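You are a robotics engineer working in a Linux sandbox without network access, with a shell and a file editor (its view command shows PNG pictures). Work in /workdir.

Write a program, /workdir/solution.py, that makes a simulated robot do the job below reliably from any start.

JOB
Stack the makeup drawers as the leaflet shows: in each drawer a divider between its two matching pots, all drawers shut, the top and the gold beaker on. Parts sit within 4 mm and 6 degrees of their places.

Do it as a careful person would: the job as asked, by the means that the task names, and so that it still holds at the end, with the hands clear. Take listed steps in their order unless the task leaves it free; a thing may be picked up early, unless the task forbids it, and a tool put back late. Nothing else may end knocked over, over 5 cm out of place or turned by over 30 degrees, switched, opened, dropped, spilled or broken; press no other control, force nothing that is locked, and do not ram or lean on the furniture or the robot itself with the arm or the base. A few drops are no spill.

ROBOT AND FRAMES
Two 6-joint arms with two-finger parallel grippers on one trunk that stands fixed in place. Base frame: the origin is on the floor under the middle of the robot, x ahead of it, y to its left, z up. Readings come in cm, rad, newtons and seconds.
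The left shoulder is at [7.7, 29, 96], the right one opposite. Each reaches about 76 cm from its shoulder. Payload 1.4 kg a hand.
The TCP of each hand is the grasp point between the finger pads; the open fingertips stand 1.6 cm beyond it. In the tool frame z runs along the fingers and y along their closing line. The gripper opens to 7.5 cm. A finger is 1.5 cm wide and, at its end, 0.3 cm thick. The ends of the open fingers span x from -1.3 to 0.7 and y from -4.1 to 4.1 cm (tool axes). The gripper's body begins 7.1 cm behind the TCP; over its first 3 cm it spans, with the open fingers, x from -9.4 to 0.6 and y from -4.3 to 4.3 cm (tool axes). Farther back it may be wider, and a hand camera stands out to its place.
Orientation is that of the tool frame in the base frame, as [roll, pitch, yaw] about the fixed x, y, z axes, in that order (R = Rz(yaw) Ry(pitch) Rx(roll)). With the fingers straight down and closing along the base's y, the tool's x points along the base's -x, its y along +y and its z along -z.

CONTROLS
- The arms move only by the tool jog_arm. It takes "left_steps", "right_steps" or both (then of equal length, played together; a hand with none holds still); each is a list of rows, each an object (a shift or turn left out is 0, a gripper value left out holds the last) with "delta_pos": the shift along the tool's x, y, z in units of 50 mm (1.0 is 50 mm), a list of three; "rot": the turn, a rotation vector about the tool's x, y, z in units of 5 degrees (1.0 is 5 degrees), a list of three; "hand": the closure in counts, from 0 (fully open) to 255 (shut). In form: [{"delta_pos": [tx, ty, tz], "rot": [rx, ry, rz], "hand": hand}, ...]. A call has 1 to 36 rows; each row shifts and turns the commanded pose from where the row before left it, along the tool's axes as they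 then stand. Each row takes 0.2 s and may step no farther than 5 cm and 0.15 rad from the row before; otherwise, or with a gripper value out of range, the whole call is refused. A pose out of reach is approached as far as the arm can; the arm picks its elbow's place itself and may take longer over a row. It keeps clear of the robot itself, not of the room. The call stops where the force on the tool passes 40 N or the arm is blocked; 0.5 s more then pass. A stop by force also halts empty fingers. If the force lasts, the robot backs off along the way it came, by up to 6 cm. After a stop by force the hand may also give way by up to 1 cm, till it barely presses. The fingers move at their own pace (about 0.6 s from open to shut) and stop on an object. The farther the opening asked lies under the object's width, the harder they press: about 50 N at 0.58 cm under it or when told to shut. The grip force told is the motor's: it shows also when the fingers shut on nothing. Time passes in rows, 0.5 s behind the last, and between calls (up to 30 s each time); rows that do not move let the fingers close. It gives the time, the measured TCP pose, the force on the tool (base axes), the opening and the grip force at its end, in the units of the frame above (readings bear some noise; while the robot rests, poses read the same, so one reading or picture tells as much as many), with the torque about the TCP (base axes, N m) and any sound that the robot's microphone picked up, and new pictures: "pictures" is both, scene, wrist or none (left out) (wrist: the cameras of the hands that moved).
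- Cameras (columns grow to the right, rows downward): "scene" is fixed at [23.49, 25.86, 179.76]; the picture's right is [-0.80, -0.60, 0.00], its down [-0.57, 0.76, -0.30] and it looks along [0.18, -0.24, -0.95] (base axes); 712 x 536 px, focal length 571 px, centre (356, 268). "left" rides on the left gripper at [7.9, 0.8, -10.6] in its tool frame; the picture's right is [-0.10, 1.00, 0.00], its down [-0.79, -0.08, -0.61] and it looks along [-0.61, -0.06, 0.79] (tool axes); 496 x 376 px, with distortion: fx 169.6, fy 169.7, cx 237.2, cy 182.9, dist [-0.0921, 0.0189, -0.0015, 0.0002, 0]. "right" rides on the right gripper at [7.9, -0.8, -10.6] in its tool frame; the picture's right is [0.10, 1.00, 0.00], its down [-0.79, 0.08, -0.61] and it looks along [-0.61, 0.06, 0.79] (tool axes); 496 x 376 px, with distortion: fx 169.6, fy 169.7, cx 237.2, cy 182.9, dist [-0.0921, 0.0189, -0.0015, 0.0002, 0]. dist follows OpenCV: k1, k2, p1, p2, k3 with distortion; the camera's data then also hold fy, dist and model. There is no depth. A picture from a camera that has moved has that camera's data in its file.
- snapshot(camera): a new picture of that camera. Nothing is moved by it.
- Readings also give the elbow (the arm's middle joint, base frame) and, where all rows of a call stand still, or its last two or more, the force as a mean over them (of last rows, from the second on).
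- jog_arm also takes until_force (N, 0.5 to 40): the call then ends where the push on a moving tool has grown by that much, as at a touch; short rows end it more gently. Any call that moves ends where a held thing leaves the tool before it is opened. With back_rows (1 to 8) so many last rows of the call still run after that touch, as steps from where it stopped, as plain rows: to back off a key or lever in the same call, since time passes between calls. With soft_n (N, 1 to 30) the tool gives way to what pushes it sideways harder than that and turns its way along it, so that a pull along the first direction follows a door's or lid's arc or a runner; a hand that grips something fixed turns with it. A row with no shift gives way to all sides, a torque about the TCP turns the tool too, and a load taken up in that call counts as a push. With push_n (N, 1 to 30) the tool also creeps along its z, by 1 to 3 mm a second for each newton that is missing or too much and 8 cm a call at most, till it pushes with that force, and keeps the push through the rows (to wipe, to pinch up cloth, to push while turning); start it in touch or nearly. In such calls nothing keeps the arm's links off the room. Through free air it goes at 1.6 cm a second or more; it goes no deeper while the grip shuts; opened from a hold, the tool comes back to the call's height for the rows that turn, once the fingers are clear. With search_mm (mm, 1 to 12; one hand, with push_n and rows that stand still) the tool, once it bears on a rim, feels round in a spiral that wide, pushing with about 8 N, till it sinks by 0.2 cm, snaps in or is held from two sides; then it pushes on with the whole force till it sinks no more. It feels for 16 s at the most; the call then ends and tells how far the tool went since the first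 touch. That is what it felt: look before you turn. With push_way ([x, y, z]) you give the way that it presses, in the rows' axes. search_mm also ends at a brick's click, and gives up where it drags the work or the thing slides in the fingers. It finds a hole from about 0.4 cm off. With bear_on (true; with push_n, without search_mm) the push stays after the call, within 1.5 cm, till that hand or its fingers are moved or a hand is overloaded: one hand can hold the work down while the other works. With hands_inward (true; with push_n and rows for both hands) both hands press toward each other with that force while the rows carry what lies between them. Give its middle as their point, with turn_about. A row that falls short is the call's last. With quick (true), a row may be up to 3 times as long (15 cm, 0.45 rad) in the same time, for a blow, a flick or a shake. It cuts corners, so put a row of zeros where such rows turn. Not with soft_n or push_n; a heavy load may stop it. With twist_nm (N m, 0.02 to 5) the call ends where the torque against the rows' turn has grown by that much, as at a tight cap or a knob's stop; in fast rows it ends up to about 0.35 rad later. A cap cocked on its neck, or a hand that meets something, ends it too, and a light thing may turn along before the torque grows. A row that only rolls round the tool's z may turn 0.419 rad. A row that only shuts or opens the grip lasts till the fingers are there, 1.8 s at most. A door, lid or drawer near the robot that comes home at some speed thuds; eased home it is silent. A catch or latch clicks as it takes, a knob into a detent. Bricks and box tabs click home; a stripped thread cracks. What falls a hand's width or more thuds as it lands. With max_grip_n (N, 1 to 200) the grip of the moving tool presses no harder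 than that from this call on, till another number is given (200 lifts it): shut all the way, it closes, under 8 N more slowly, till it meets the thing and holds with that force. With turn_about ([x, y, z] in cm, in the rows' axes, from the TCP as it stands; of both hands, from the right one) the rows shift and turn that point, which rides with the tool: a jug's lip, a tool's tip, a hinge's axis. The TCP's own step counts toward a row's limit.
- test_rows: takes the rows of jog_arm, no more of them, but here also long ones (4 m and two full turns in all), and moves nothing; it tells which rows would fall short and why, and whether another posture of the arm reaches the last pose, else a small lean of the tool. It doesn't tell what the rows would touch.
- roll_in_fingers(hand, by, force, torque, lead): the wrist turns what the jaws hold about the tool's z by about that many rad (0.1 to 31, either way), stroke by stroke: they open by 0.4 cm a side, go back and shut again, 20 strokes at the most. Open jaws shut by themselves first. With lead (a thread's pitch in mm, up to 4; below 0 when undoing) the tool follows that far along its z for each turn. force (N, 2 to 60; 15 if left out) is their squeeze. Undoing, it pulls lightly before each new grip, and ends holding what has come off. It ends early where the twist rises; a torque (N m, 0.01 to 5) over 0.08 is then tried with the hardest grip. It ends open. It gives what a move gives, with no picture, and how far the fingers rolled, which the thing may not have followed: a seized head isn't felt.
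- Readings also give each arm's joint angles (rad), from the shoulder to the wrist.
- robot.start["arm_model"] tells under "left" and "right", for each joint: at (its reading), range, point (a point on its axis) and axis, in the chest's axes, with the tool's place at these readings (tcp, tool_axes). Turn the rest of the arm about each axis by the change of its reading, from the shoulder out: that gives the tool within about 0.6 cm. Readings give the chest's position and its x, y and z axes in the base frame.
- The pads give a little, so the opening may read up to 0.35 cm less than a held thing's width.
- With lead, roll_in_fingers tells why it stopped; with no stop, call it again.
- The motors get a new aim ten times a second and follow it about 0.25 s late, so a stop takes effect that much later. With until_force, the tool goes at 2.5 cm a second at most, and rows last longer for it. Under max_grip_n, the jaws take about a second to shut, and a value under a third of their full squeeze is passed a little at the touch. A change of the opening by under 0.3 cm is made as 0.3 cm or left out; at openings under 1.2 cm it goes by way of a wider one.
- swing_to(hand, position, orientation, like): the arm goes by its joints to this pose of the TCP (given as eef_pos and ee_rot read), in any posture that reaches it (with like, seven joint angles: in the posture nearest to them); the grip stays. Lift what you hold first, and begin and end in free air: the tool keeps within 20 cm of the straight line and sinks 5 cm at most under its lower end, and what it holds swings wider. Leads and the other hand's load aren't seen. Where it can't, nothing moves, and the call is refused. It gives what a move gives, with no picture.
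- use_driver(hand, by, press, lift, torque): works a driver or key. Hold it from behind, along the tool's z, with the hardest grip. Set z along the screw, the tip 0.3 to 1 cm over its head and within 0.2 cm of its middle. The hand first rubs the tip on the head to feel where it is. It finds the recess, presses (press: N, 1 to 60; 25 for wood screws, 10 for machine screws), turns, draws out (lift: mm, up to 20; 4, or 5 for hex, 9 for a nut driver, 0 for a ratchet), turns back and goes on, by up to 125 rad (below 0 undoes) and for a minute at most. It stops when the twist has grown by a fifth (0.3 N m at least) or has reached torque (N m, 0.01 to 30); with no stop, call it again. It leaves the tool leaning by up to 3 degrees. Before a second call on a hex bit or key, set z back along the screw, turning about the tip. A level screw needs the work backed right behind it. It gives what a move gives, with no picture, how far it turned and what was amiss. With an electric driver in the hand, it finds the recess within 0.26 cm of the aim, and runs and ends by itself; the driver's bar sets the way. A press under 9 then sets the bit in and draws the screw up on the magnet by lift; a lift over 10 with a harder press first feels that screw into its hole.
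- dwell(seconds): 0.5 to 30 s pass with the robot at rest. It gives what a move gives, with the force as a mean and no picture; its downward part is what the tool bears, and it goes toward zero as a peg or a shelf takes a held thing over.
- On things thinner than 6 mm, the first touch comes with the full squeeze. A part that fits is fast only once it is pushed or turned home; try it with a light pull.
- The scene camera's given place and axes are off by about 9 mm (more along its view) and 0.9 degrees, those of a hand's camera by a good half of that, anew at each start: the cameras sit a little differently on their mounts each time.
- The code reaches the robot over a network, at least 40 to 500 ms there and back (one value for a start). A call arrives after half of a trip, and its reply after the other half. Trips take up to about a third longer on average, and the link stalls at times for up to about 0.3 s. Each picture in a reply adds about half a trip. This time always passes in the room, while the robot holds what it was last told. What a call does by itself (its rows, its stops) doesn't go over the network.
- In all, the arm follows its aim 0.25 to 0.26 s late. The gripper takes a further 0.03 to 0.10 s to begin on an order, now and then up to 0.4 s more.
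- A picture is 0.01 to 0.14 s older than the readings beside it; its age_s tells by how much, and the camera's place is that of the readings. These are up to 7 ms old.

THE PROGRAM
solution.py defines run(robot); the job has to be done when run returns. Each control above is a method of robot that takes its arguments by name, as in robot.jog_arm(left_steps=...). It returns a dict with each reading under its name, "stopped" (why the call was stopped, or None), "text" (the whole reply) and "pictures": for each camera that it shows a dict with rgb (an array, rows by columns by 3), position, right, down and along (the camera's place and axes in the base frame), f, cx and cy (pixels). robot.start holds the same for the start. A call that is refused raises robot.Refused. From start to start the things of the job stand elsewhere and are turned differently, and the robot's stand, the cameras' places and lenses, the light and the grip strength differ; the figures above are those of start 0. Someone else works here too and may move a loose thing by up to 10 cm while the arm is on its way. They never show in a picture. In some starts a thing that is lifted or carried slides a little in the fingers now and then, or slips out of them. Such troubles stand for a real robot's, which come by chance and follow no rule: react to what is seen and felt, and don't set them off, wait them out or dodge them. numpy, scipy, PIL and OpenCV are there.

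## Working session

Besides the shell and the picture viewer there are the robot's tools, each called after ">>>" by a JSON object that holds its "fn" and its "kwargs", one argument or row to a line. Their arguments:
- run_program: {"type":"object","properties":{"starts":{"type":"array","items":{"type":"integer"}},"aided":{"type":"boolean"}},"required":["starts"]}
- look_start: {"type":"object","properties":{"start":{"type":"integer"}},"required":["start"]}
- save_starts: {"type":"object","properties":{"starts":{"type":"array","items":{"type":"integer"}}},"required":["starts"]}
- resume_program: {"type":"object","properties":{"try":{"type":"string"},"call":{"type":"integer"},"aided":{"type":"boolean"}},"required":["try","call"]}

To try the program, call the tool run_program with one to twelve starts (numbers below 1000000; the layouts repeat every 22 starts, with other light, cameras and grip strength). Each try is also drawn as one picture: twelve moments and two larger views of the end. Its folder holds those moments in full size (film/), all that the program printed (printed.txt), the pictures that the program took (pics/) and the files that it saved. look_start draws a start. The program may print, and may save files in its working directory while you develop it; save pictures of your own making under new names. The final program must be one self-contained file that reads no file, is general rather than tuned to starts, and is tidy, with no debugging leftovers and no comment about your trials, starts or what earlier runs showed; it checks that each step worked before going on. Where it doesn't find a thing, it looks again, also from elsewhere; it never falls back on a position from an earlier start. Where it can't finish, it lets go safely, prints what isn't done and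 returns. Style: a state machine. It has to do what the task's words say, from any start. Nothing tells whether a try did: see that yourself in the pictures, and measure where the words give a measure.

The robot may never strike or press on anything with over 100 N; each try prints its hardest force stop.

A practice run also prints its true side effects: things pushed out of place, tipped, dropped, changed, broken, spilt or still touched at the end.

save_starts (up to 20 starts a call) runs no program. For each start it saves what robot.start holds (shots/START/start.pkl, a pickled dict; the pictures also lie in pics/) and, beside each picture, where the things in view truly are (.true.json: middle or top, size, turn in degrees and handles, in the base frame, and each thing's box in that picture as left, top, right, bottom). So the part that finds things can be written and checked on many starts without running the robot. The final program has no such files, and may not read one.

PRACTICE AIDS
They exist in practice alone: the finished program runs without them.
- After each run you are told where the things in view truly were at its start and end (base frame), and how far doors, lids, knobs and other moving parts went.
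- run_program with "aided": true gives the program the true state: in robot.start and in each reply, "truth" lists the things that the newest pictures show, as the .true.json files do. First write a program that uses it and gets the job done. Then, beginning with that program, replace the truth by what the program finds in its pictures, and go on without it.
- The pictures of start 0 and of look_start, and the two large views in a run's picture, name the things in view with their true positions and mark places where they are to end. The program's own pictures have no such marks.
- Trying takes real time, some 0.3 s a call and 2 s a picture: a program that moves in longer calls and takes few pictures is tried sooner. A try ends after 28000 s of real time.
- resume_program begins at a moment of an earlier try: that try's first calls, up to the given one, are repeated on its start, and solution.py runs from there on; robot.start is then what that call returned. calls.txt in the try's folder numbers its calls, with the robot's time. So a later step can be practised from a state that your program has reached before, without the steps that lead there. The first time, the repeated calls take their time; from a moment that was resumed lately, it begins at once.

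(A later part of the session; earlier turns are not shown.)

View /workdir/tmp/s.png

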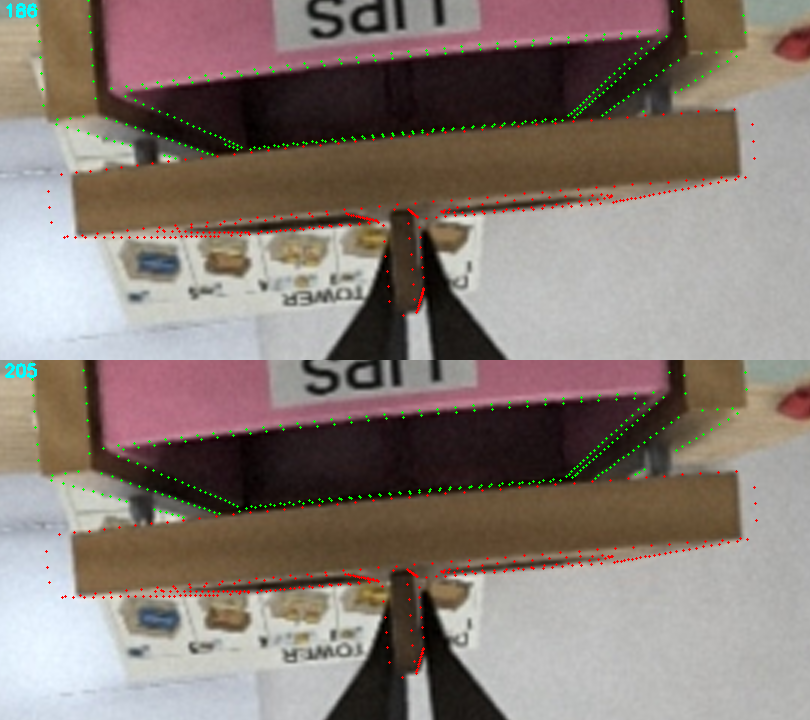

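```bash
cd /workdir/runs; python - <<'E'
import glob,re,collections
S=collections.defaultdict(lambda:[0,0])
for r in sorted(glob.glob('01[6-9]_*')+glob.glob('02[0-3]_*')):
    try: L=open(r+'/log.txt').read().split('\n')
    except: continue
    cur=None
    for l in L:
        m=re.match(r'APPROACH \w+ (\w+) at \d+ cm (\w+).*tilt (-?\d+) cost (\S+) spot (\S+)',l)
        if m: cur=(m[1],int(m[3])) if m[5]=='None' else None; ent=False
        elif cur and ' enter ' in l and not ent: ent=True; S[cur][0]+=1
        elif cur and 'back_ou' in l: S[cur][1]+=1
for k in sorted({k[0] for k in S}):
    print(k,' '.join(f'{t}:{S[k,t][0]}/{S[k,t][1]}' for (kk,t) in sorted(S) if kk==k))
E
cat /workdir/src/b_view.py
```

```text
beaker 19:11/2 28:17/4 37:4/0
divider 10:33/11 19:55/19 28:9/0 37:3/1 46:2/10
drawer 0:1/0 10:33/20 19:51/0 28:30/3 37:8/0
frame 0:3/0 10:21/0 12:1/0 19:19/0 28:17/4 37:8/1 46:7/4 55:2/0
pot 10:98/0 19:83/0 28:15/2
top 10:1/0 19:1/0 28:13/0 37:17/0 46:2/0 55:3/15

# ---------------------------------------------------------------------------------- pictures

EDGE_BLURS = (6, 4, 2.5, 1.3)
EDGE_BINS = 12
EDGE_NOISE = 1.0
MAT_COLOUR = np.float32([116, 132, 112])
# The least and the greatest hue, saturation and brightness.
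COLOURS = {'yellow': ((40, 0.35, 0.15), (66, 1, 9)), 'blue': ((190, 0.25, 0.15), (230, 1, 9)),
           'pink': ((315, 0.18, 0.25), (355, 0.65, 9)), 'wood': ((25, 0.345, 0.1), (40, 0.7, 9)),
           'gold': ((14, 0.58, 0.02), (50, 1, 9)), 'brass': ((22, 0.33, 0.1), (62, 1, 9)),
           'white': ((0, 0, 0.42), (360, 0.115, 9)), 'black': ((0, 0, 0), (360, 0.5, 0.3)),
           'green': ((80, 0.08, 0.2), (150, 0.3, 9)), 'marble': ((0, 0, 0.33), (75, 0.22, 9))}


class View:
    """One picture with its lens, and the searches for edges and colours in it."""

    def __init__(self, picture, casts=None):
        self.image = self.balanced(picture['rgb'].astype(np.float32), [] if casts is None else casts)
        self.size = np.array(self.image.shape[1::-1])
        self.focal = np.array([picture['f'], picture.get('fy', picture['f'])])
        self.middle = np.array([picture['cx'], picture['cy']])
        self.distortion = list(picture.get('dist', (0, 0, 0, 0)))[:4]
        axes = np.array([picture['right'], picture['down'], picture['along']]).T
        self.told = pose(nearest_rotation(axes), picture['position'])
        self.covered = np.zeros(self.image.shape[:2], np.uint8)
        self.hsv = cv2.cvtColor(cv2.GaussianBlur(self.image, (0, 0), 0.7) / 255, cv2.COLOR_RGB2HSV)
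        self.ridges, self.maps, self.masks = None, {}, {}
        self.random = np.random.default_rng(0)

    @staticmethod
    def balanced(image, casts):
        """The picture with its brightness set by the green mat, and its colours by all the camera's sights of it."""
        small = cv2.resize(image, None, fx=0.25, fy=0.25, interpolation=cv2.INTER_AREA)
        mat = cv2.inRange(cv2.cvtColor(small / 255, cv2.COLOR_RGB2HSV), (55, 0.07, 0.25), (185, 0.35, 0.95)) > 0
        gains = np.ones(3, np.float32)
        if mat.mean() > 0.008:
            gains = MAT_COLOUR / np.median(small[mat], axis=0)
            casts.append(gains / gains[1])
        return image * (np.median(casts, axis=0) * gains[1] if casts else gains)

    def project(self, points):
        """Pixels of points that are given in the camera's frame."""
        depth = np.maximum(points[..., 2], 0.5)
        x, y = points[..., 0] / depth, points[..., 1] / depth
        k1, k2, p1, p2 = self.distortion
        r2 = x * x + y * y
        scale = 1 + r2 * (k1 + k2 * r2) + 2 * (p1 * y + p2 * x)
        return np.stack([x * scale + p2 * r2, y * scale + p1 * r2], -1) * self.focal + self.middle

    def rays(self, pixels):
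        lens = np.array([[self.focal[0], 0, self.middle[0]], [0, self.focal[1], self.middle[1]], [0, 0, 1]])
        flat = cv2.undistortPoints(np.float64(pixels).reshape(-1, 1, 2), lens, np.float64(self.distortion))
        return np.c_[flat[:, 0], np.ones(len(flat))]

    def cells(self, pixels):
        cell = np.clip(pixels + 0.5, 0, self.size - 1).astype(int)
        return cell[..., 1], cell[..., 0]

    def shows(self, points):
        pixels = self.project(points)
        inside = (pixels > 5).all(-1) & (pixels < self.size - 6).all(-1) & (points[..., 2] > 2.5)
        return inside & (self.covered[self.cells(pixels)] == 0)

    def cover(self, points):
        """Leaves the outline of these points out of all searches."""
        hull = cv2.convexHull(np.clip(self.project(points), -2000, 2000).round().astype(np.int32))
        cv2.fillConvexPoly(self.covered, hull, 1)
        cv2.polylines(self.covered, [hull], True, 1, 5)

    def colour_mask(self, colour):
        if colour.startswith('not '):
            return ~self.colour_mask(colour[4:])
        if colour not in self.masks:
            self.masks[colour] = cv2.inRange(self.hsv, *np.float64(COLOURS[colour]))
        return self.masks[colour]

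    def has_colour(self, colour, points):
        return self.colour_mask(colour)[self.cells(self.project(points))] > 0

    def tints(self, points):
        """The colours at these points, on a scale on which brightness counts little."""
        pixels = self.project(points).astype(np.float32)
        light = np.log(cv2.remap(self.image, pixels[None], None, cv2.INTER_LINEAR)[0] + 12)
        return light - 0.7 * light.mean(1, keepdims=True)

    def normals(self, points, directions):
        pixels = self.project(points)
        along = self.project(points + 0.05 * directions) - pixels
        along /= length(along)[..., None] + 1e-9
        return pixels, along[..., ::-1] * (1, -1)

    def edge_map(self, blur):
        """For each direction, how near each pixel is to an edge that runs that way."""
        if self.ridges is None:
            light = np.log(cv2.GaussianBlur(self.image, (0, 0), 0.8) + 12)
            light = 1.5 * light - 0.92 * light.mean(2, keepdims=True)
            dx, dy = (cv2.Sobel(light, cv2.CV_32F, i, 1 - i) / 8 for i in (1, 0))
            even, odd = (dx * dx - dy * dy).sum(2), 2 * (dx * dy).sum(2)
            power, angle = np.hypot(even, odd), np.arctan2(odd, even) / 2
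            row, column = np.indices(power.shape, dtype=np.float32)
            strength = power / (power + 0.04 ** 2) * (self.covered == 0)
            for way in (-1, 1):
                strength *= power >= cv2.remap(power, column + way * np.cos(angle), row + way * np.sin(angle),
                                               cv2.INTER_LINEAR)
            self.ridges = [strength * np.cos(angle - k * np.pi / EDGE_BINS) ** 16 for k in range(EDGE_BINS)]
        if blur not in self.maps:
            disc = cv2.getStructuringElement(cv2.MORPH_ELLIPSE, (2 * int(blur) + 1,) * 2)
            maps = np.array([cv2.GaussianBlur(cv2.dilate(ridge, disc), (0, 0), 0.6 * blur) for ridge in self.ridges])
            self.maps[blur] = maps - 0.6 * maps.mean(0)
        return self.maps[blur]

    def edge_bins(self, points, directions):
        normal = self.normals(points, directions)[1]
        return np.round(np.arctan2(normal[..., 1], normal[..., 0]) / np.pi * EDGE_BINS).astype(int) % EDGE_BINS

    def edge_score(self, points, bins, blur):
        return self.edge_map(blur)[(bins, *self.cells(self.project(points)))].mean(-1)

    def pixel_jacobian(self, T, points):
        """How the pixels of a body at T move with a twist in its own frame (n x 2 x 6)."""
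        pixels = self.project(carry(T @ from_twist(np.eye(7, 6) * 1e-4), points))
        return np.moveaxis(pixels[:6] - pixels[6], 0, -1) / 1e-4

    def seek(self, T, points, directions, cov):
        """The twist, likely under cov, that best lays a body's edges on the picture's. A wide search."""
        chosen = self.random.permutation(len(points))[:140]
        points, directions, root = points[chosen], directions[chosen], np.linalg.cholesky(cov)
        moves = (self.pixel_jacobian(T, points) @ root).reshape(-1, 6)
        stiffness = moves.T @ moves / len(points)
        doubt = np.sqrt(np.trace(stiffness))
        if doubt < 1.2:
            return np.zeros(6)
        bins = self.edge_bins(carry(T, points), directions @ T[:3, :3].T)
        trials = self.random.normal(size=(int(np.clip(250 * doubt, 500, 5000)), 6)) * 1.2
        trials[0] = 0
        for blur in np.repeat([blur for blur in EDGE_BLURS if blur < max(doubt, 2.6)], 2):
            score = self.edge_score(carry(T @ from_twist(trials @ root.T), points), bins, blur)
            best = trials[np.argsort(0.004 * (trials ** 2).sum(1) - score)[:30]]
            scatter = np.linalg.cholesky(np.linalg.inv(stiffness / (0.35 * blur) ** 2 + 4 * np.eye(6)))
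            trials = np.repeat(best, int(np.clip(3 * doubt, 15, 50)), 0)
            trials = np.vstack([best, trials + self.random.normal(size=trials.shape) @ scatter.T])
        return root @ best[0]

    def nearest_edges(self, pixels, normals, reach):
        """How far along each normal the next edge lies, and its contrast."""
        offsets = np.arange(-reach - 1, reach + 1.01, 0.5)
        profile = 0
        for aside in (-1.5, 0, 1.5):
            where = (pixels + aside * normals[:, ::-1] * (1, -1))[:, None] + normals[:, None] * offsets[:, None]
            profile = profile + cv2.remap(self.image, where.astype(np.float32), None, cv2.INTER_CUBIC) / 3
        slope, offsets = length(profile[:, 2:] - profile[:, :-2]), offsets[2:-2]
        before, here, after = slope[:, :-2], slope[:, 1:-1], slope[:, 2:]
        merit = ((here > before) & (here >= after)) * np.sqrt(here) * np.exp(-0.5 * (offsets / (0.6 * reach)) ** 2)
        pick = np.arange(len(pixels)), merit.argmax(1)
        between = (before - after)[pick] / np.minimum((before - 2 * here + after)[pick], -1e-6) / 4
        return offsets[pick[1]] + np.clip(between, -0.25, 0.25), here[pick] * (merit[pick] > 0)

    def refine(self, T, points, directions, cov, twist):
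        """Fits a body's edges closely. Returns its twist from T and that twist's covariance."""
        prior = np.linalg.inv(cov)
        for reach in (3, 3, 2, 2, 2):
            now = T @ from_twist(twist)
            pixels, normals = self.normals(carry(now, points), directions @ now[:3, :3].T)
            miss, contrast = self.nearest_edges(pixels, normals, reach)
            slopes = np.einsum('ni,nij->nj', normals, self.pixel_jacobian(now, points))
            trust = np.clip((contrast - 4) / 20, 0, 1) ** 2 / EDGE_NOISE ** 2
            step = np.zeros(6)
            for _ in range(4):
                weights = trust / (1 + ((miss - slopes @ step) / (0.25 * reach)) ** 2)
                after = np.linalg.inv(prior + slopes.T @ (slopes * weights[:, None]))
                step = after @ (slopes.T @ (weights * miss) - prior @ twist)
            twist = twist + step
        return twist, after
```

```bash
cd /workdir/runs; python - <<'E'
import glob,re,collections
for r in sorted(glob.glob('01[6-9]_*')+glob.glob('02[0-3]_*')):
    try: L=open(r+'/log.txt').read().split('\n')
    except: continue
    cur=None; out=[]
    for l in L:
        m=re.match(r'APPROACH \w+ (\w+) at (\d+) cm (\w+).*grip (\[.*\]) tilt (-?\d+) cost (\S+) spot (\S+)',l)
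        if m: cur=[m[1],m[2],m[3][0],m[4],int(m[5]),0]; out.append(cur)
        elif cur and 'back_ou' in l: cur[5]+=1
    o=[c for c in out if c[5] and c[0]!='divider' or c[5]>2]
    if o: print(r,o)
E
cat /workdir/src/a_basics.py | sed -n 1,100p; sed -n 76,171p /workdir/src/b_shapes.py
```

```text
019_start138 [['drawer', '2', 'l', '[ 2.05 -3.75  2.92]', 10, 5], ['drawer', '2', 'l', '[ 2.05 -3.75  2.92]', 10, 5], ['drawer', '2', 'l', '[ 2.05 -3.75  2.92]', 10, 5], ['drawer', '2', 'l', '[ 2.05 -3.75  2.92]', 10, 5]]
019_start142 [['beaker', '16', 'r', '[0.68 0.   6.01]', 19, 2]]
019_start143 [['frame', '6', 'l', '[ 6.5  -0.99  3.11]', 37, 1], ['divider', '11', 'l', '[ 0.   -0.86  2.64]', 46, 5], ['divider', '11', 'l', '[ 0.   -0.68  3.01]', 19, 5]]
020_start143 [['divider', '11', 'l', '[ 0.   -0.86  2.64]', 46, 5]]
020_start145 [['beaker', '16', 'r', '[ 0.17 -0.65  5.9 ]', 28, 1]]
020_start146 [['pot', '11', 'r', '[0.76 0.   2.5 ]', 28, 2]]
020_start149 [['frame', '10', 'l', '[-6.5  -1.04  3.21]', 28, 3], ['beaker', '16', 'r', '[ 0.65 -0.17  5.9 ]', 28, 1]]
020_start150 [['divider', '7', 'r', '[ 0.   -0.58  3.11]', 10, 5]]
020_start151 [['beaker', '16', 'r', '[ 0.17 -0.65  5.9 ]', 28, 1]]
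021_start155 [['beaker', '16', 'r', '[ 0.17 -0.65  5.9 ]', 28, 1]]
021_start156 [['frame', '10', 'l', '[-6.5  -1.04  3.21]', 28, 1]]
023_start167 [['drawer', '11', 'l', '[-2.01 -3.75  2.7 ]', 28, 3]]
023_start169 [['top', '15', 'l', '[ 0.   -0.8   3.03]', 55, 5], ['top', '15', 'l', '[ 0.   -0.8   3.03]', 55, 5], ['top', '15', 'l', '[ 0.   -0.8   3.03]', 55, 5]]
023_start170 [['frame', '10', 'l', '[-0.53  3.95  3.02]', 46, 4]]
"""Builds the drawer tower of the leaflet with a two-armed robot.

Parts are found in the scene picture and followed in the hand cameras by their edges. One Kalman
filter holds the parts' poses together with the errors of both arms and all cameras. A state
machine fetches each part, guides it home by sight, and checks the result before it goes on.
Lengths are in cm and angles in rad. A pose is a 4 x 4 matrix, a twist is (shift, turn).
"""
import itertools

import cv2
import numpy as np
from scipy.spatial.transform import Rotation

DEG = np.pi / 180
X, Y, Z = np.eye(3)
MAT_TOP = 74.8


# ---------------------------------------------------------------------------------- geometry

def turn(vector):
    """Rotation matrices of one or many rotation vectors."""
    vector = np.array(vector, float)
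    return Rotation.from_rotvec(vector.reshape(-1, 3)).as_matrix().reshape(vector.shape + (3,))


def spin(axis, angle):
    return turn(np.multiply.outer(angle, axis))


def pose(rotation=np.eye(3), place=(0, 0, 0)):
    """One pose, or an array of poses where rotation or place is an array."""
    place = np.asarray(place, float)
    result = np.zeros(np.broadcast_shapes(rotation.shape[:-2], place.shape[:-1]) + (4, 4))
    result[..., :3, :3], result[..., :3, 3], result[..., 3, 3] = rotation, place, 1
    return result


def shift(x=0.0, y=0.0, z=0.0):
    return pose(place=(x, y, z))


def raised(T, height):
    return pose(T[..., :3, :3], T[..., :3, 3] + np.multiply.outer(height, Z))


def inverse(T):
    back = np.swapaxes(T[..., :3, :3], -1, -2)
    return pose(back, -(back @ T[..., :3, 3:])[..., 0])


def carry(T, points):
    """The points (n x 3) as moved by one pose or by each of many."""
    return points @ np.swapaxes(T[..., :3, :3], -1, -2) + T[..., None, :3, 3]


def from_twist(twist):
    return pose(turn(twist[..., 3:]), twist[..., :3])


def to_twist(T):
    return np.r_[T[:3, 3], Rotation.from_matrix(T[:3, :3]).as_rotvec()]


def adjoint(T):
    """Maps a twist in the frame T to the frame that T is given in."""
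    result = np.kron(np.eye(2), T[:3, :3])
    result[:3, 3:] = np.cross(T[:3, 3], T[:3, :3].T).T
    return result


def yaw_of(T):
    return np.arctan2(T[1, 0], T[0, 0])


def length(vectors):
    return np.linalg.norm(vectors, axis=-1)


def nearest_rotation(matrix):
    u, _, v = np.linalg.svd(matrix)
    return u @ v


def spread(shifts, turns):
    """Standard deviations of a twist from those of its shifts and of its turns in degrees."""
    return np.r_[np.ones(3) * shifts, np.ones(3) * turns * DEG]


def covariance(sd, frame=np.eye(4)):
    """The covariance of a twist whose standard deviations are given in another frame."""
    return adjoint(frame) @ np.diag(np.square(sd)) @ adjoint(frame).T


def line(start, end, step, turn_step=0.1):
    """Evenly spaced poses on the straight way from one pose to another, without the first."""
    twist = to_twist(inverse(start) @ end)
    count = int(max(length(twist[:3]) / step, length(twist[3:]) / turn_step)) + 1
    return list(start @ from_twist(np.outer(np.arange(1, count + 1) / count, twist)))

        """Which points lie on an edge as seen from there. A round wall has an upright one where the eye grazes it."""
        if self.turns != ROUND:
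            return True
        outward, ray = self.points[:, :2], eye[:2] - self.points[:, :2]
        facing = (outward * ray).sum(1) / length(outward) / length(ray)
        on_top = self.points[:, 2] > self.size[2] - 0.01
        return np.where(self.directions[:, 2] > 0.9, np.abs(facing) < 0.09, on_top | (facing > 0))

    def hides(self, points, eye, margin):
        """Which of the points lie behind a solid that has grown by the margin."""
        ray = eye - points
        ray = np.where(np.abs(ray) < 1e-9, 1e-9, ray)
        near = (self.solids[:, None, 0] - margin - points) / ray
        far = (self.solids[:, None, 1] + margin - points) / ray
        enter, leave = np.minimum(near, far).max(-1), np.maximum(near, far).min(-1)
        return ((leave > np.maximum(enter, 0)) & (enter < 1)).any(0)


def overlap(points, obstacles, margin):
    """How far each set of points would have to rise to clear the obstacles, given as (shape, pose)."""
    depths = [shape.depth_in(carry(inverse(T), points), margin).max(-1) for shape, T in obstacles]
    return np.max(depths + [MAT_TOP - points[..., 2].min(-1)], axis=0)


def drawer_shape():
    x, y, z, wall = 5.78, 3.885, 3.48, 0.265
    inside = oblong(x - wall, y - wall)
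    edges = block_edges(oblong(x, y), 0, z) + outline(inside, z)
    solids = [((-x, -y, 0), (x, y, DRAWER_FLOOR)), ((-x, -y, 0), (wall - x, y, z)), ((x - wall, -y, 0), (x, y, z)),
              ((-x, -y, 0), (x, wall - y, z)), ((-x, y - wall, 0), (x, y, z)),
              ((-0.52, -y, 0), (0.52, -3.25, 3.2)), ((-0.52, 3.25, 0), (0.52, y, 3.2)),
              ((-0.4, -5.4, 1.2), (0.4, -4.6, 2.0))]
    return Shape(edges, solids, {'own': patch((-4.6, -2, 2, 4.6), (-2.8, 0, 2.8), z)})


def frame_shape(foot=0.0):
    x, y, z, side, back, floor = 7.07, 4.235, foot + 4.5, 1.19, 0.58, foot + FRAME_FLOOR
    walls = [(-x, -y), (side - x, -y), (side - x, y - back), (x - side, y - back), (x - side, -y),
             (x, -y), (x, y), (-x, y)]
    edges = (outline(walls, z) + uprights(walls, floor, z) + outline(oblong(x, y), foot)
             + outline(walls[1:5], floor))
    solids = [((-x, -y, foot), (x, y, floor)), ((-x, -y, foot), (side - x, y, z)),
              ((x - side, -y, foot), (x, y, z)), ((-x, y - back, foot), (x, y, z))]
    solids += [((pin - 0.25, -1.72, z), (pin + 0.25, -1.22, z + 0.85)) for pin in (-6.5, 6.5)]
    patches = {'own': patch((-6.5, 6.5), (-3.5, 0.5, 2, 3.5), z) + patch((-4, 0, 4), (-2, 2), floor)}
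    rim = patch((-6, -3, 0, 3, 6), (-4.7, 4.7), foot) + patch((-7.5, 7.5), (-3, 0, 3), foot)
    patches['marble' if foot else 'not marble'] = rim
    if foot:
        edges += outline(oblong(7.81, 5.01), 0) + outline(oblong(7.81, 5.01), foot - 0.1)
        solids.append(((-7.81, -5.01, 0), (7.81, 5.01, foot - 0.1)))
    return Shape(edges, solids, patches)


def top_shape():
    x, y, z, fin = 7.08, 4.26, 1.28, 3.62
    edges = (block_edges(oblong(x, y), 0, z) + block_edges(oblong(0.275, 2.95), z, fin)
             + outline(ring(2.28, (-3.3, 0)), z) + outline(oblong(2.22, 3.21, (3.3, 0)), z))
    solids = [((-x, -y, 0), (x, y, z)), ((-0.275, -2.95, 0), (0.275, 2.95, fin))]
    return Shape(edges, solids, {'own': patch((-6.3, -3.3, 3.3, 6.3), (-3.5, 0, 3.5), z)})


def divider_shape():
    x, y, z = 0.2, 3.55, 3.1
    return Shape(block_edges(oblong(x, y), 0, z), [((-x, -y, 0), (x, y, z))],
                 {'own': patch((0,), (-3.1, -2.4, -1.7, 1.7, 2.4, 3.1), z)}, turns=2)


def rack_shape(filled=()):
    x, y, z = 5.2, 2.0, 1.15
    edges, solids = block_edges(oblong(x, y), 0, z), [((-x, -y, 0), (x, y, z))]
    for slot in filled:
        edges += block_edges(oblong(0.2, 3.55, (slot, 0)), 0.4, 3.5)
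        solids.append(((slot - 0.2, -3.55, 0.4), (slot + 0.2, 3.55, 3.5)))
    return Shape(edges, solids,
                 {'own': patch((-4.8, -2.7, -2, -1.3, 1.3, 2, 2.7, 4.8), (-1.3, 0, 1.3), z),
                  'green': patch((-2.5, -1.5, 1.5, 2.5), (-3.2, 3.2), 0) + patch((-6.5, 6.5), (-1, 1), 0),
                  'white': patch(RACK_SLOTS, (-3, -1, 1, 3), 3.2)}, turns=2)


def pot_shape():
    radius, z = 1.92, 2.67
    edges = (outline(ring(radius), z) + outline(ring(radius), 1.57) + outline(ring(1.88), 0.08)
             + uprights(ring(radius), 0.2, 2.5))
    return Shape(edges, round_solids(radius - 0.05, 0, z), {'own': [(*point, z) for point in ring(1.4, count=12)]}, ROUND)


def beaker_shape():
    radius, z = 2.15, 7.0
    edges = block_edges(ring(radius), 0, z) + outline(ring(radius - 0.25), z)
    return Shape(edges, round_solids(radius - 0.05, 0, z), {'own': [(*point, z) for point in ring(1.5, count=12)]}, ROUND)


SHAPES = {'base': frame_shape(PLINTH), 'frame': frame_shape(), 'top': top_shape(), 'drawer': drawer_shape(),
          'rack': rack_shape(RACK_SLOTS), 'bare rack': rack_shape(), 'divider': divider_shape(),
          'pot': pot_shape(), 'beaker': beaker_shape()}
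```

```bash
cd /workdir; sed -n 100,145p src/a_basics.py; cat src/c_arm.py; cat dev/ed.py dev/build.sh; awk 'length>120{print FILENAME": "FNR}' src/*.py; python -m pyflakes --version; python -m pycodestyle --version
```

```text
class Filter:
    """Mean and covariance of all that is estimated."""

    def __init__(self, size=320):
        self.mean = np.zeros(size)
        self.cov = np.zeros((size, size))
        self.used = 0

    def add(self, sd):
        slot = slice(self.used, self.used + len(sd))
        self.used = slot.stop
        self.reset(slot, sd)
        return slot

    def reset(self, slot, sd):
        self.fade(slot, 0, np.diag(np.square(sd)))

    def fade(self, slot, keep, fresh):
        """Keeps a share of the values in the slot and adds a fresh covariance."""
        self.mean[slot] *= keep
        self.cov[slot] *= keep
        self.cov[:, slot] *= keep
        self.cov[slot, slot] += fresh

    def remap(self, slot, matrix):
        self.mean[slot] = matrix @ self.mean[slot]
        self.cov[slot] = matrix @ self.cov[slot]
        self.cov[:, slot] = self.cov[:, slot] @ matrix.T

    def jacobian(self, slot, block):
        result = np.zeros((len(block), len(self.mean)))
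        result[:, slot] = block
        return result

    def spread_of(self, jacobian):
        return jacobian @ self.cov @ jacobian.T

    def absorb(self, jacobian, before, change, after):
        """A quantity with the covariance `before` was found to differ by `change`, now with `after`."""
        gain = np.linalg.solve(before, jacobian @ self.cov).T
        self.mean += gain @ change
        self.cov -= gain @ (before - after) @ gain.T
        self.cov = (self.cov + self.cov.T) / 2


# ---------------------------------------------------------------------------------- arms

FINGERS_DOWN = np.diag([-1.0, 1.0, -1.0])
FULL_OPENING = 7.5

# One finger as rings of corners from its tip back, with its pad in the plane y = 0.
FINGER = np.array([[(front, 0, z), (min(front, 0.55), thick, z), (back, 0.2, z), (back, 0, z)]
                   for z, front, back, thick in ((1.65, 0.4, -0.75, 0.2), (-1.35, 0.75, -3.1, 0.55),
                                                 (-5.1, 0.9, -5.6, 2.2))])
# Behind each finger the room up to the gripper's body is kept free as well.
FINGER_WEB = np.array([[(0, 0, 0), (0, 0, 0), (-back, thick, 0), (-back, 0, 0)]
                       for back, thick in ((0, 0), (0.5, 0.2), (2.6, 1.8))])


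def fingers(points, opening):
    """Points of one finger, placed on both fingers of the tool."""
    return np.stack([(points + Y * opening / 2) * (1, side, 1) for side in (-1, 1)])


def hand_points(opening):
    """Points on the fingers, the gripper's body and the camera, in the tool's frame."""
    along = np.r_[0:1:7j, 1.17:2:6j]
    rings = np.apply_along_axis(lambda values: np.interp(along, range(3), values), 0, FINGER + FINGER_WEB)
    across = np.linspace(0, 1, 5)[:, None, None, None]
    finger = (rings[:, :2] * (1 - across) + rings[:, :1:-1] * across).reshape(-1, 3)
    body = patch(np.r_[-9.4:0.9:9j], np.r_[-4.4:4.4:8j], -6.6)
    for z in (-8.5, -10.5, -13, -16):
        body += patch((-9.4, 0.9), np.r_[-4.4:4.4:6j], z) + patch((-7, -4.4, -2), (-4.4, 4.4), z)
    camera = [point for z in (-9.6, -12.8) for point in patch((3, 4.7, 6.4, 8.1, 9.8), (-1.6, 0, 1.6), z)]
    return np.vstack([*fingers(finger, opening), body, camera])


# The points behind the fingers lie far apart, so each stands for more room around it.
HAND_GIRTH = np.where(hand_points(0)[:, 2] < -6, 0.8, 0)


class Stopped(Exception):
    """A move could not be made to its end."""


class Linkage:
    """Kinematics of one arm. Angles count from the posture with upright upper arm and fingers down."""

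    AXES = np.array([Z, Y, Y, Y, X, Z])

    def __init__(self, start, side):
        model, joints = start['arm_model'][side], [0, 1, 3, 4, 5, 6]
        upright = np.array([0, 0, 1, 1, 1, 0]) * np.pi / 2
        chest = pose(np.array(start['chest axes']).T, start['chest position'])
        moved, points, signs = chest, [], []
        for joint, reading, own_axis in zip(joints, upright, self.AXES):
            point, axis = np.array(model['point'][joint]), np.array(model['axis'][joint])
            points.append(carry(moved, point[None])[0])
            signs.append(np.sign(moved[:3, :3] @ axis @ own_axis))
            rotation = spin(axis / length(axis), reading - model['at'][joint])
            moved = moved @ pose(rotation, point - rotation @ point)
        points[4] = points[5] = np.r_[points[5][:2], points[4][2]]
        self.foot = points[0]
        self.links = np.diff(points + [carry(moved, np.array([model['tcp']]))[0]], axis=0)
        self.limits = np.sort((np.array(model['range'])[joints] - upright[:, None]) * np.c_[signs])

    def within_limits(self, angles, margin):
        return np.clip(angles, self.limits[:, 0] + margin + 0.12 * np.eye(6)[2], self.limits[:, 1] - margin)

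    def forward(self, angles):
        """The tool's pose, and the twist that each joint gives it per rad."""
        T, twists = pose(place=self.foot), []
        for axis, rotation, link in zip(self.AXES, turn(self.AXES * np.c_[angles]), self.links):
            along = T[:3, :3] @ axis
            twists.append(np.r_[np.cross(T[:3, 3], along), along])
            T = T @ pose(rotation, rotation @ link)
        return T @ pose(FINGERS_DOWN), np.array(twists).T

    def solve(self, T):
        """Joint angles for tool poses, and how much farther the arm could stretch."""
        neck, upper, fore, hand, _, tool = self.links
        rotation = T[..., :3, :3] @ FINGERS_DOWN
        wrist = T[..., :3, 3] - rotation @ tool - self.foot
        heading = np.arctan2(wrist[..., 1], wrist[..., 0])
        cos, sin = np.cos(heading)[..., None], np.sin(heading)[..., None]
        ahead = cos * rotation[..., 0, :] + sin * rotation[..., 1, :]
        aside = cos * rotation[..., 1, :] - sin * rotation[..., 0, :]
        pitch = np.arctan2(ahead[..., 2], rotation[..., 2, 2])
        out = length(wrist[..., :2]) - neck[0] - hand[2] * np.sin(pitch)
        up = wrist[..., 2] - neck[2] - hand[2] * np.cos(pitch)
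        a, b, span = length(upper), length(fore), np.hypot(out, up)
        bend = np.arccos(np.clip((span ** 2 - a * a - b * b) / (2 * a * b), -1, 1))
        shoulder = np.arctan2(out, up) - np.arctan2(b * np.sin(bend), a + b * np.cos(bend))
        elbow = bend - np.arctan2(fore[0], fore[2])
        angles = np.stack([heading, shoulder, elbow, pitch - shoulder - elbow,
                           -np.arcsin(np.clip(aside[..., 2], -1, 1)),
                           np.arctan2(aside[..., 0], aside[..., 1])], -1)
        return angles, a + b - span


class Arm:
    """One arm: sends it rows, and tells where its tool and camera truly are."""

    USUAL_ANGLES = np.array([0, 0.55, -0.2, -0.55, 0, 0])
    USUAL_FRICTION = np.array([0.14, 0.4, 0.16, 0.17, 0.24, 0.16]) * DEG
    PLAY = 0.125 * DEG

    def __init__(self, robot, side, estimate):
        self.robot, self.side, self.estimate = robot, side, estimate
        self.linkage = Linkage(robot.start, side)
        # Joint errors are an offset, a gain and a ripple, plus a drift that changes with each move.
        self.joint_slot = estimate.add(np.r_[2, 2, 2, 2.5, 2.5, 2.5, [1.2] * 6, [0.3] * 12] * DEG)
        self.drift_slot = estimate.add(np.full(6, 0.1 * DEG))
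        self.foot_slot = estimate.add(spread(0.8, 0.5))
        self.mount_slot = estimate.add(spread(1.0, 0.4))
        self.reading = self.aim = self.pose_in(robot.start)
        self.angles = self.linkage.solve(self.reading)[0]
        self.opening = robot.start[side + '_width']
        self.mount = inverse(self.reading) @ View(robot.start['pictures'][side]).told
        self.lag = 0.0
        self.sag, self.friction = 0.25 * DEG * np.eye(6)[1], self.USUAL_FRICTION
        self.held = None

    def pose_in(self, reply):
        rotation = Rotation.from_euler('xyz', reply[self.side + '_ee_rot']).as_matrix()
        return pose(rotation, reply[self.side + '_eef_pos'])

    def joint_terms(self, angles):
        return np.stack([np.ones_like(angles), angles - self.USUAL_ANGLES, np.sin(2 * angles), np.cos(2 * angles)], -2)

    def joint_errors(self, angles):
        mean = self.estimate.mean
        smooth = (self.joint_terms(angles) * mean[self.joint_slot].reshape(4, 6)).sum(-2)
        return smooth + mean[self.drift_slot] + self.lag * np.eye(6)[0]

    def foot_error(self):
        foot = pose(place=self.linkage.foot)
        return foot @ from_twist(self.estimate.mean[self.foot_slot]) @ inverse(foot)

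    def locate(self):
        """The true pose of the tool, and its Jacobian in the filter."""
        T, twists = self.linkage.forward(self.angles + self.joint_errors(self.angles))
        by_term = np.hstack([twists * terms for terms in self.joint_terms(self.angles)])
        jacobian = self.estimate.jacobian(self.joint_slot, by_term)
        jacobian[:, self.drift_slot], jacobian[:, self.foot_slot] = twists, adjoint(pose(place=self.linkage.foot))
        return self.foot_error() @ T, jacobian

    @property
    def tool(self):
        return self.locate()[0]

    def camera(self):
        T, jacobian = self.locate()
        T = T @ self.mount @ from_twist(self.estimate.mean[self.mount_slot])
        jacobian[:, self.mount_slot] = adjoint(T)
        return T, jacobian

    def angles_for(self, goals):
        """What the joints read when the tool is truly at the goals, and the slack to the limits of reach."""
        true, spare = self.linkage.solve(inverse(self.foot_error()) @ goals)
        angles = true - self.joint_errors(true - self.joint_errors(true))
        low, high = self.linkage.limits.T
        return angles, np.minimum(np.minimum(angles - low, high - angles).min(-1), spare / 12)

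    def nearest(self, goals):
        """The tool poses that the arm comes to where it is sent to the goals, with its joints inside their ranges."""
        angles = self.linkage.within_limits(self.angles_for(goals)[0], 0.03)
        return self.foot_error() @ [self.linkage.forward(row)[0] for row in angles + self.joint_errors(angles)]

    def take_in(self, reply):
        self.reading = self.pose_in(reply)
        self.opening = reply[self.side + '_width']
        angles = self.linkage.solve(self.reading)[0]
        keep = np.exp(-np.abs(angles - self.angles).sum() / 0.6)
        jitter = np.hypot([0.06, 0.04, 0.04, 0.05, 0.05, 0.08], 0.1 * (1 - keep)) * DEG
        self.estimate.fade(self.drift_slot, 0.8 * keep, np.diag(jitter ** 2))
        self.lag = np.clip(self.lag - (angles[0] - self.angles[0]), -self.PLAY, self.PLAY)
        self.angles = angles

    def play(self, aims, opening=None, look=False, **options):
        """Runs through commanded poses, a row or more for each. Returns the last reply."""
        rows = []
        for far in list(aims) + [aims[-1]] * look:
            for aim in line(self.aim, far, 4.5, 0.14):
                twist = to_twist(inverse(self.aim) @ aim)
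                rows.append({'delta_pos': (twist[:3] / 5).tolist(), 'rot': (twist[3:] / DEG / 5).tolist()})
                self.aim = aim
        if opening is not None:
            rows[0]['hand'] = int(round(255 * (1 - min(opening, FULL_OPENING) / FULL_OPENING)))
        while rows:
            now, rows = rows[:36], rows[36:]
            if look and not rows:
                options['pictures'] = 'wrist'
            reply = self.robot.jog_arm(**{self.side + '_steps': now}, **options)
            self.take_in(reply)
            if reply['stopped']:
                self.aim = self.reading
                raise Stopped(reply['stopped'])
            if 'out of reach' in reply['text']:
                self.aim = self.linkage.forward(self.angles - self.sag)[0]
                raise Stopped('a row fell short')
        return reply

    def follow(self, goals, learn=0.35, **options):
        """Moves the tool through true poses, leading each joint by its sag, friction and play.

        In free air the given share of the miss at the end is learnt; in touch it should be 0.
        """
        angles, slack = self.angles_for(np.array(goals))
        if slack[-1] < -0.02 or slack.min() < -0.2:
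            raise Stopped('out of reach')
        ways = np.tanh(np.diff(angles, axis=0, prepend=[self.angles]) * len(goals) / (0.1 * DEG))
        angles[:, 0] += np.abs(ways[:, 0]) * self.lag + ways[:, 0] * self.PLAY
        leads = self.linkage.within_limits(angles - self.sag + ways * self.friction, 0.01)
        reply = self.play([self.linkage.forward(row)[0] for row in leads], **options)
        if learn and self.tool[2, 3] > goals[-1][2, 3] + 1.3 and reply[self.side + '_contact_force'][2] > 7:
            raise Stopped('something is in the way')
        miss = np.clip(self.angles - angles[-1], -2.5 * DEG, 2.5 * DEG)
        self.sag = self.sag + learn * miss
        self.friction = np.clip(self.friction - min(learn, 1 - learn) / 3 * miss * ways[-1],
                                0.6 * self.USUAL_FRICTION, 2 * self.USUAL_FRICTION)
        return reply

    def grip(self, opening, **options):
        return self.play([self.aim], opening=opening, **options)
def sub(p,*pairs):
    p='/workdir/src/'+p+'.py' if '/' not in p else p
    s=open(p).read()
    for a,b in zip(pairs[::2],pairs[1::2]):
        assert a in s,(p,a)
        s=s.replace(a,b)
    open(p,'w').write(s)
def cut(p,a,b,new):
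    p='/workdir/src/'+p+'.py'
    s=open(p).read();i=s.index(a);j=s.index(b,i) if b else len(s)
    open(p,'w').write(s[:i]+new+s[j:])
#!/bin/bash
# build.sh            -> final program;  build.sh dev [stop_after] [state.pkl] -> with the logging harness
cd /workdir; cat src/*.py > solution.py
if [ "$1" = dev ]; then echo "DROPS = '$DROPS'.split()" >> solution.py; cat dev/harness.py >> solution.py; echo "STOP_AFTER = ${2:-99}; RESUME = '${3}'" >> solution.py; fi
python -c "import solution"
src/b_shapes.py: 159
src/b_shapes.py: 165
python3.13: No module named pyflakes
python3.13: No module named pycodestyle
```

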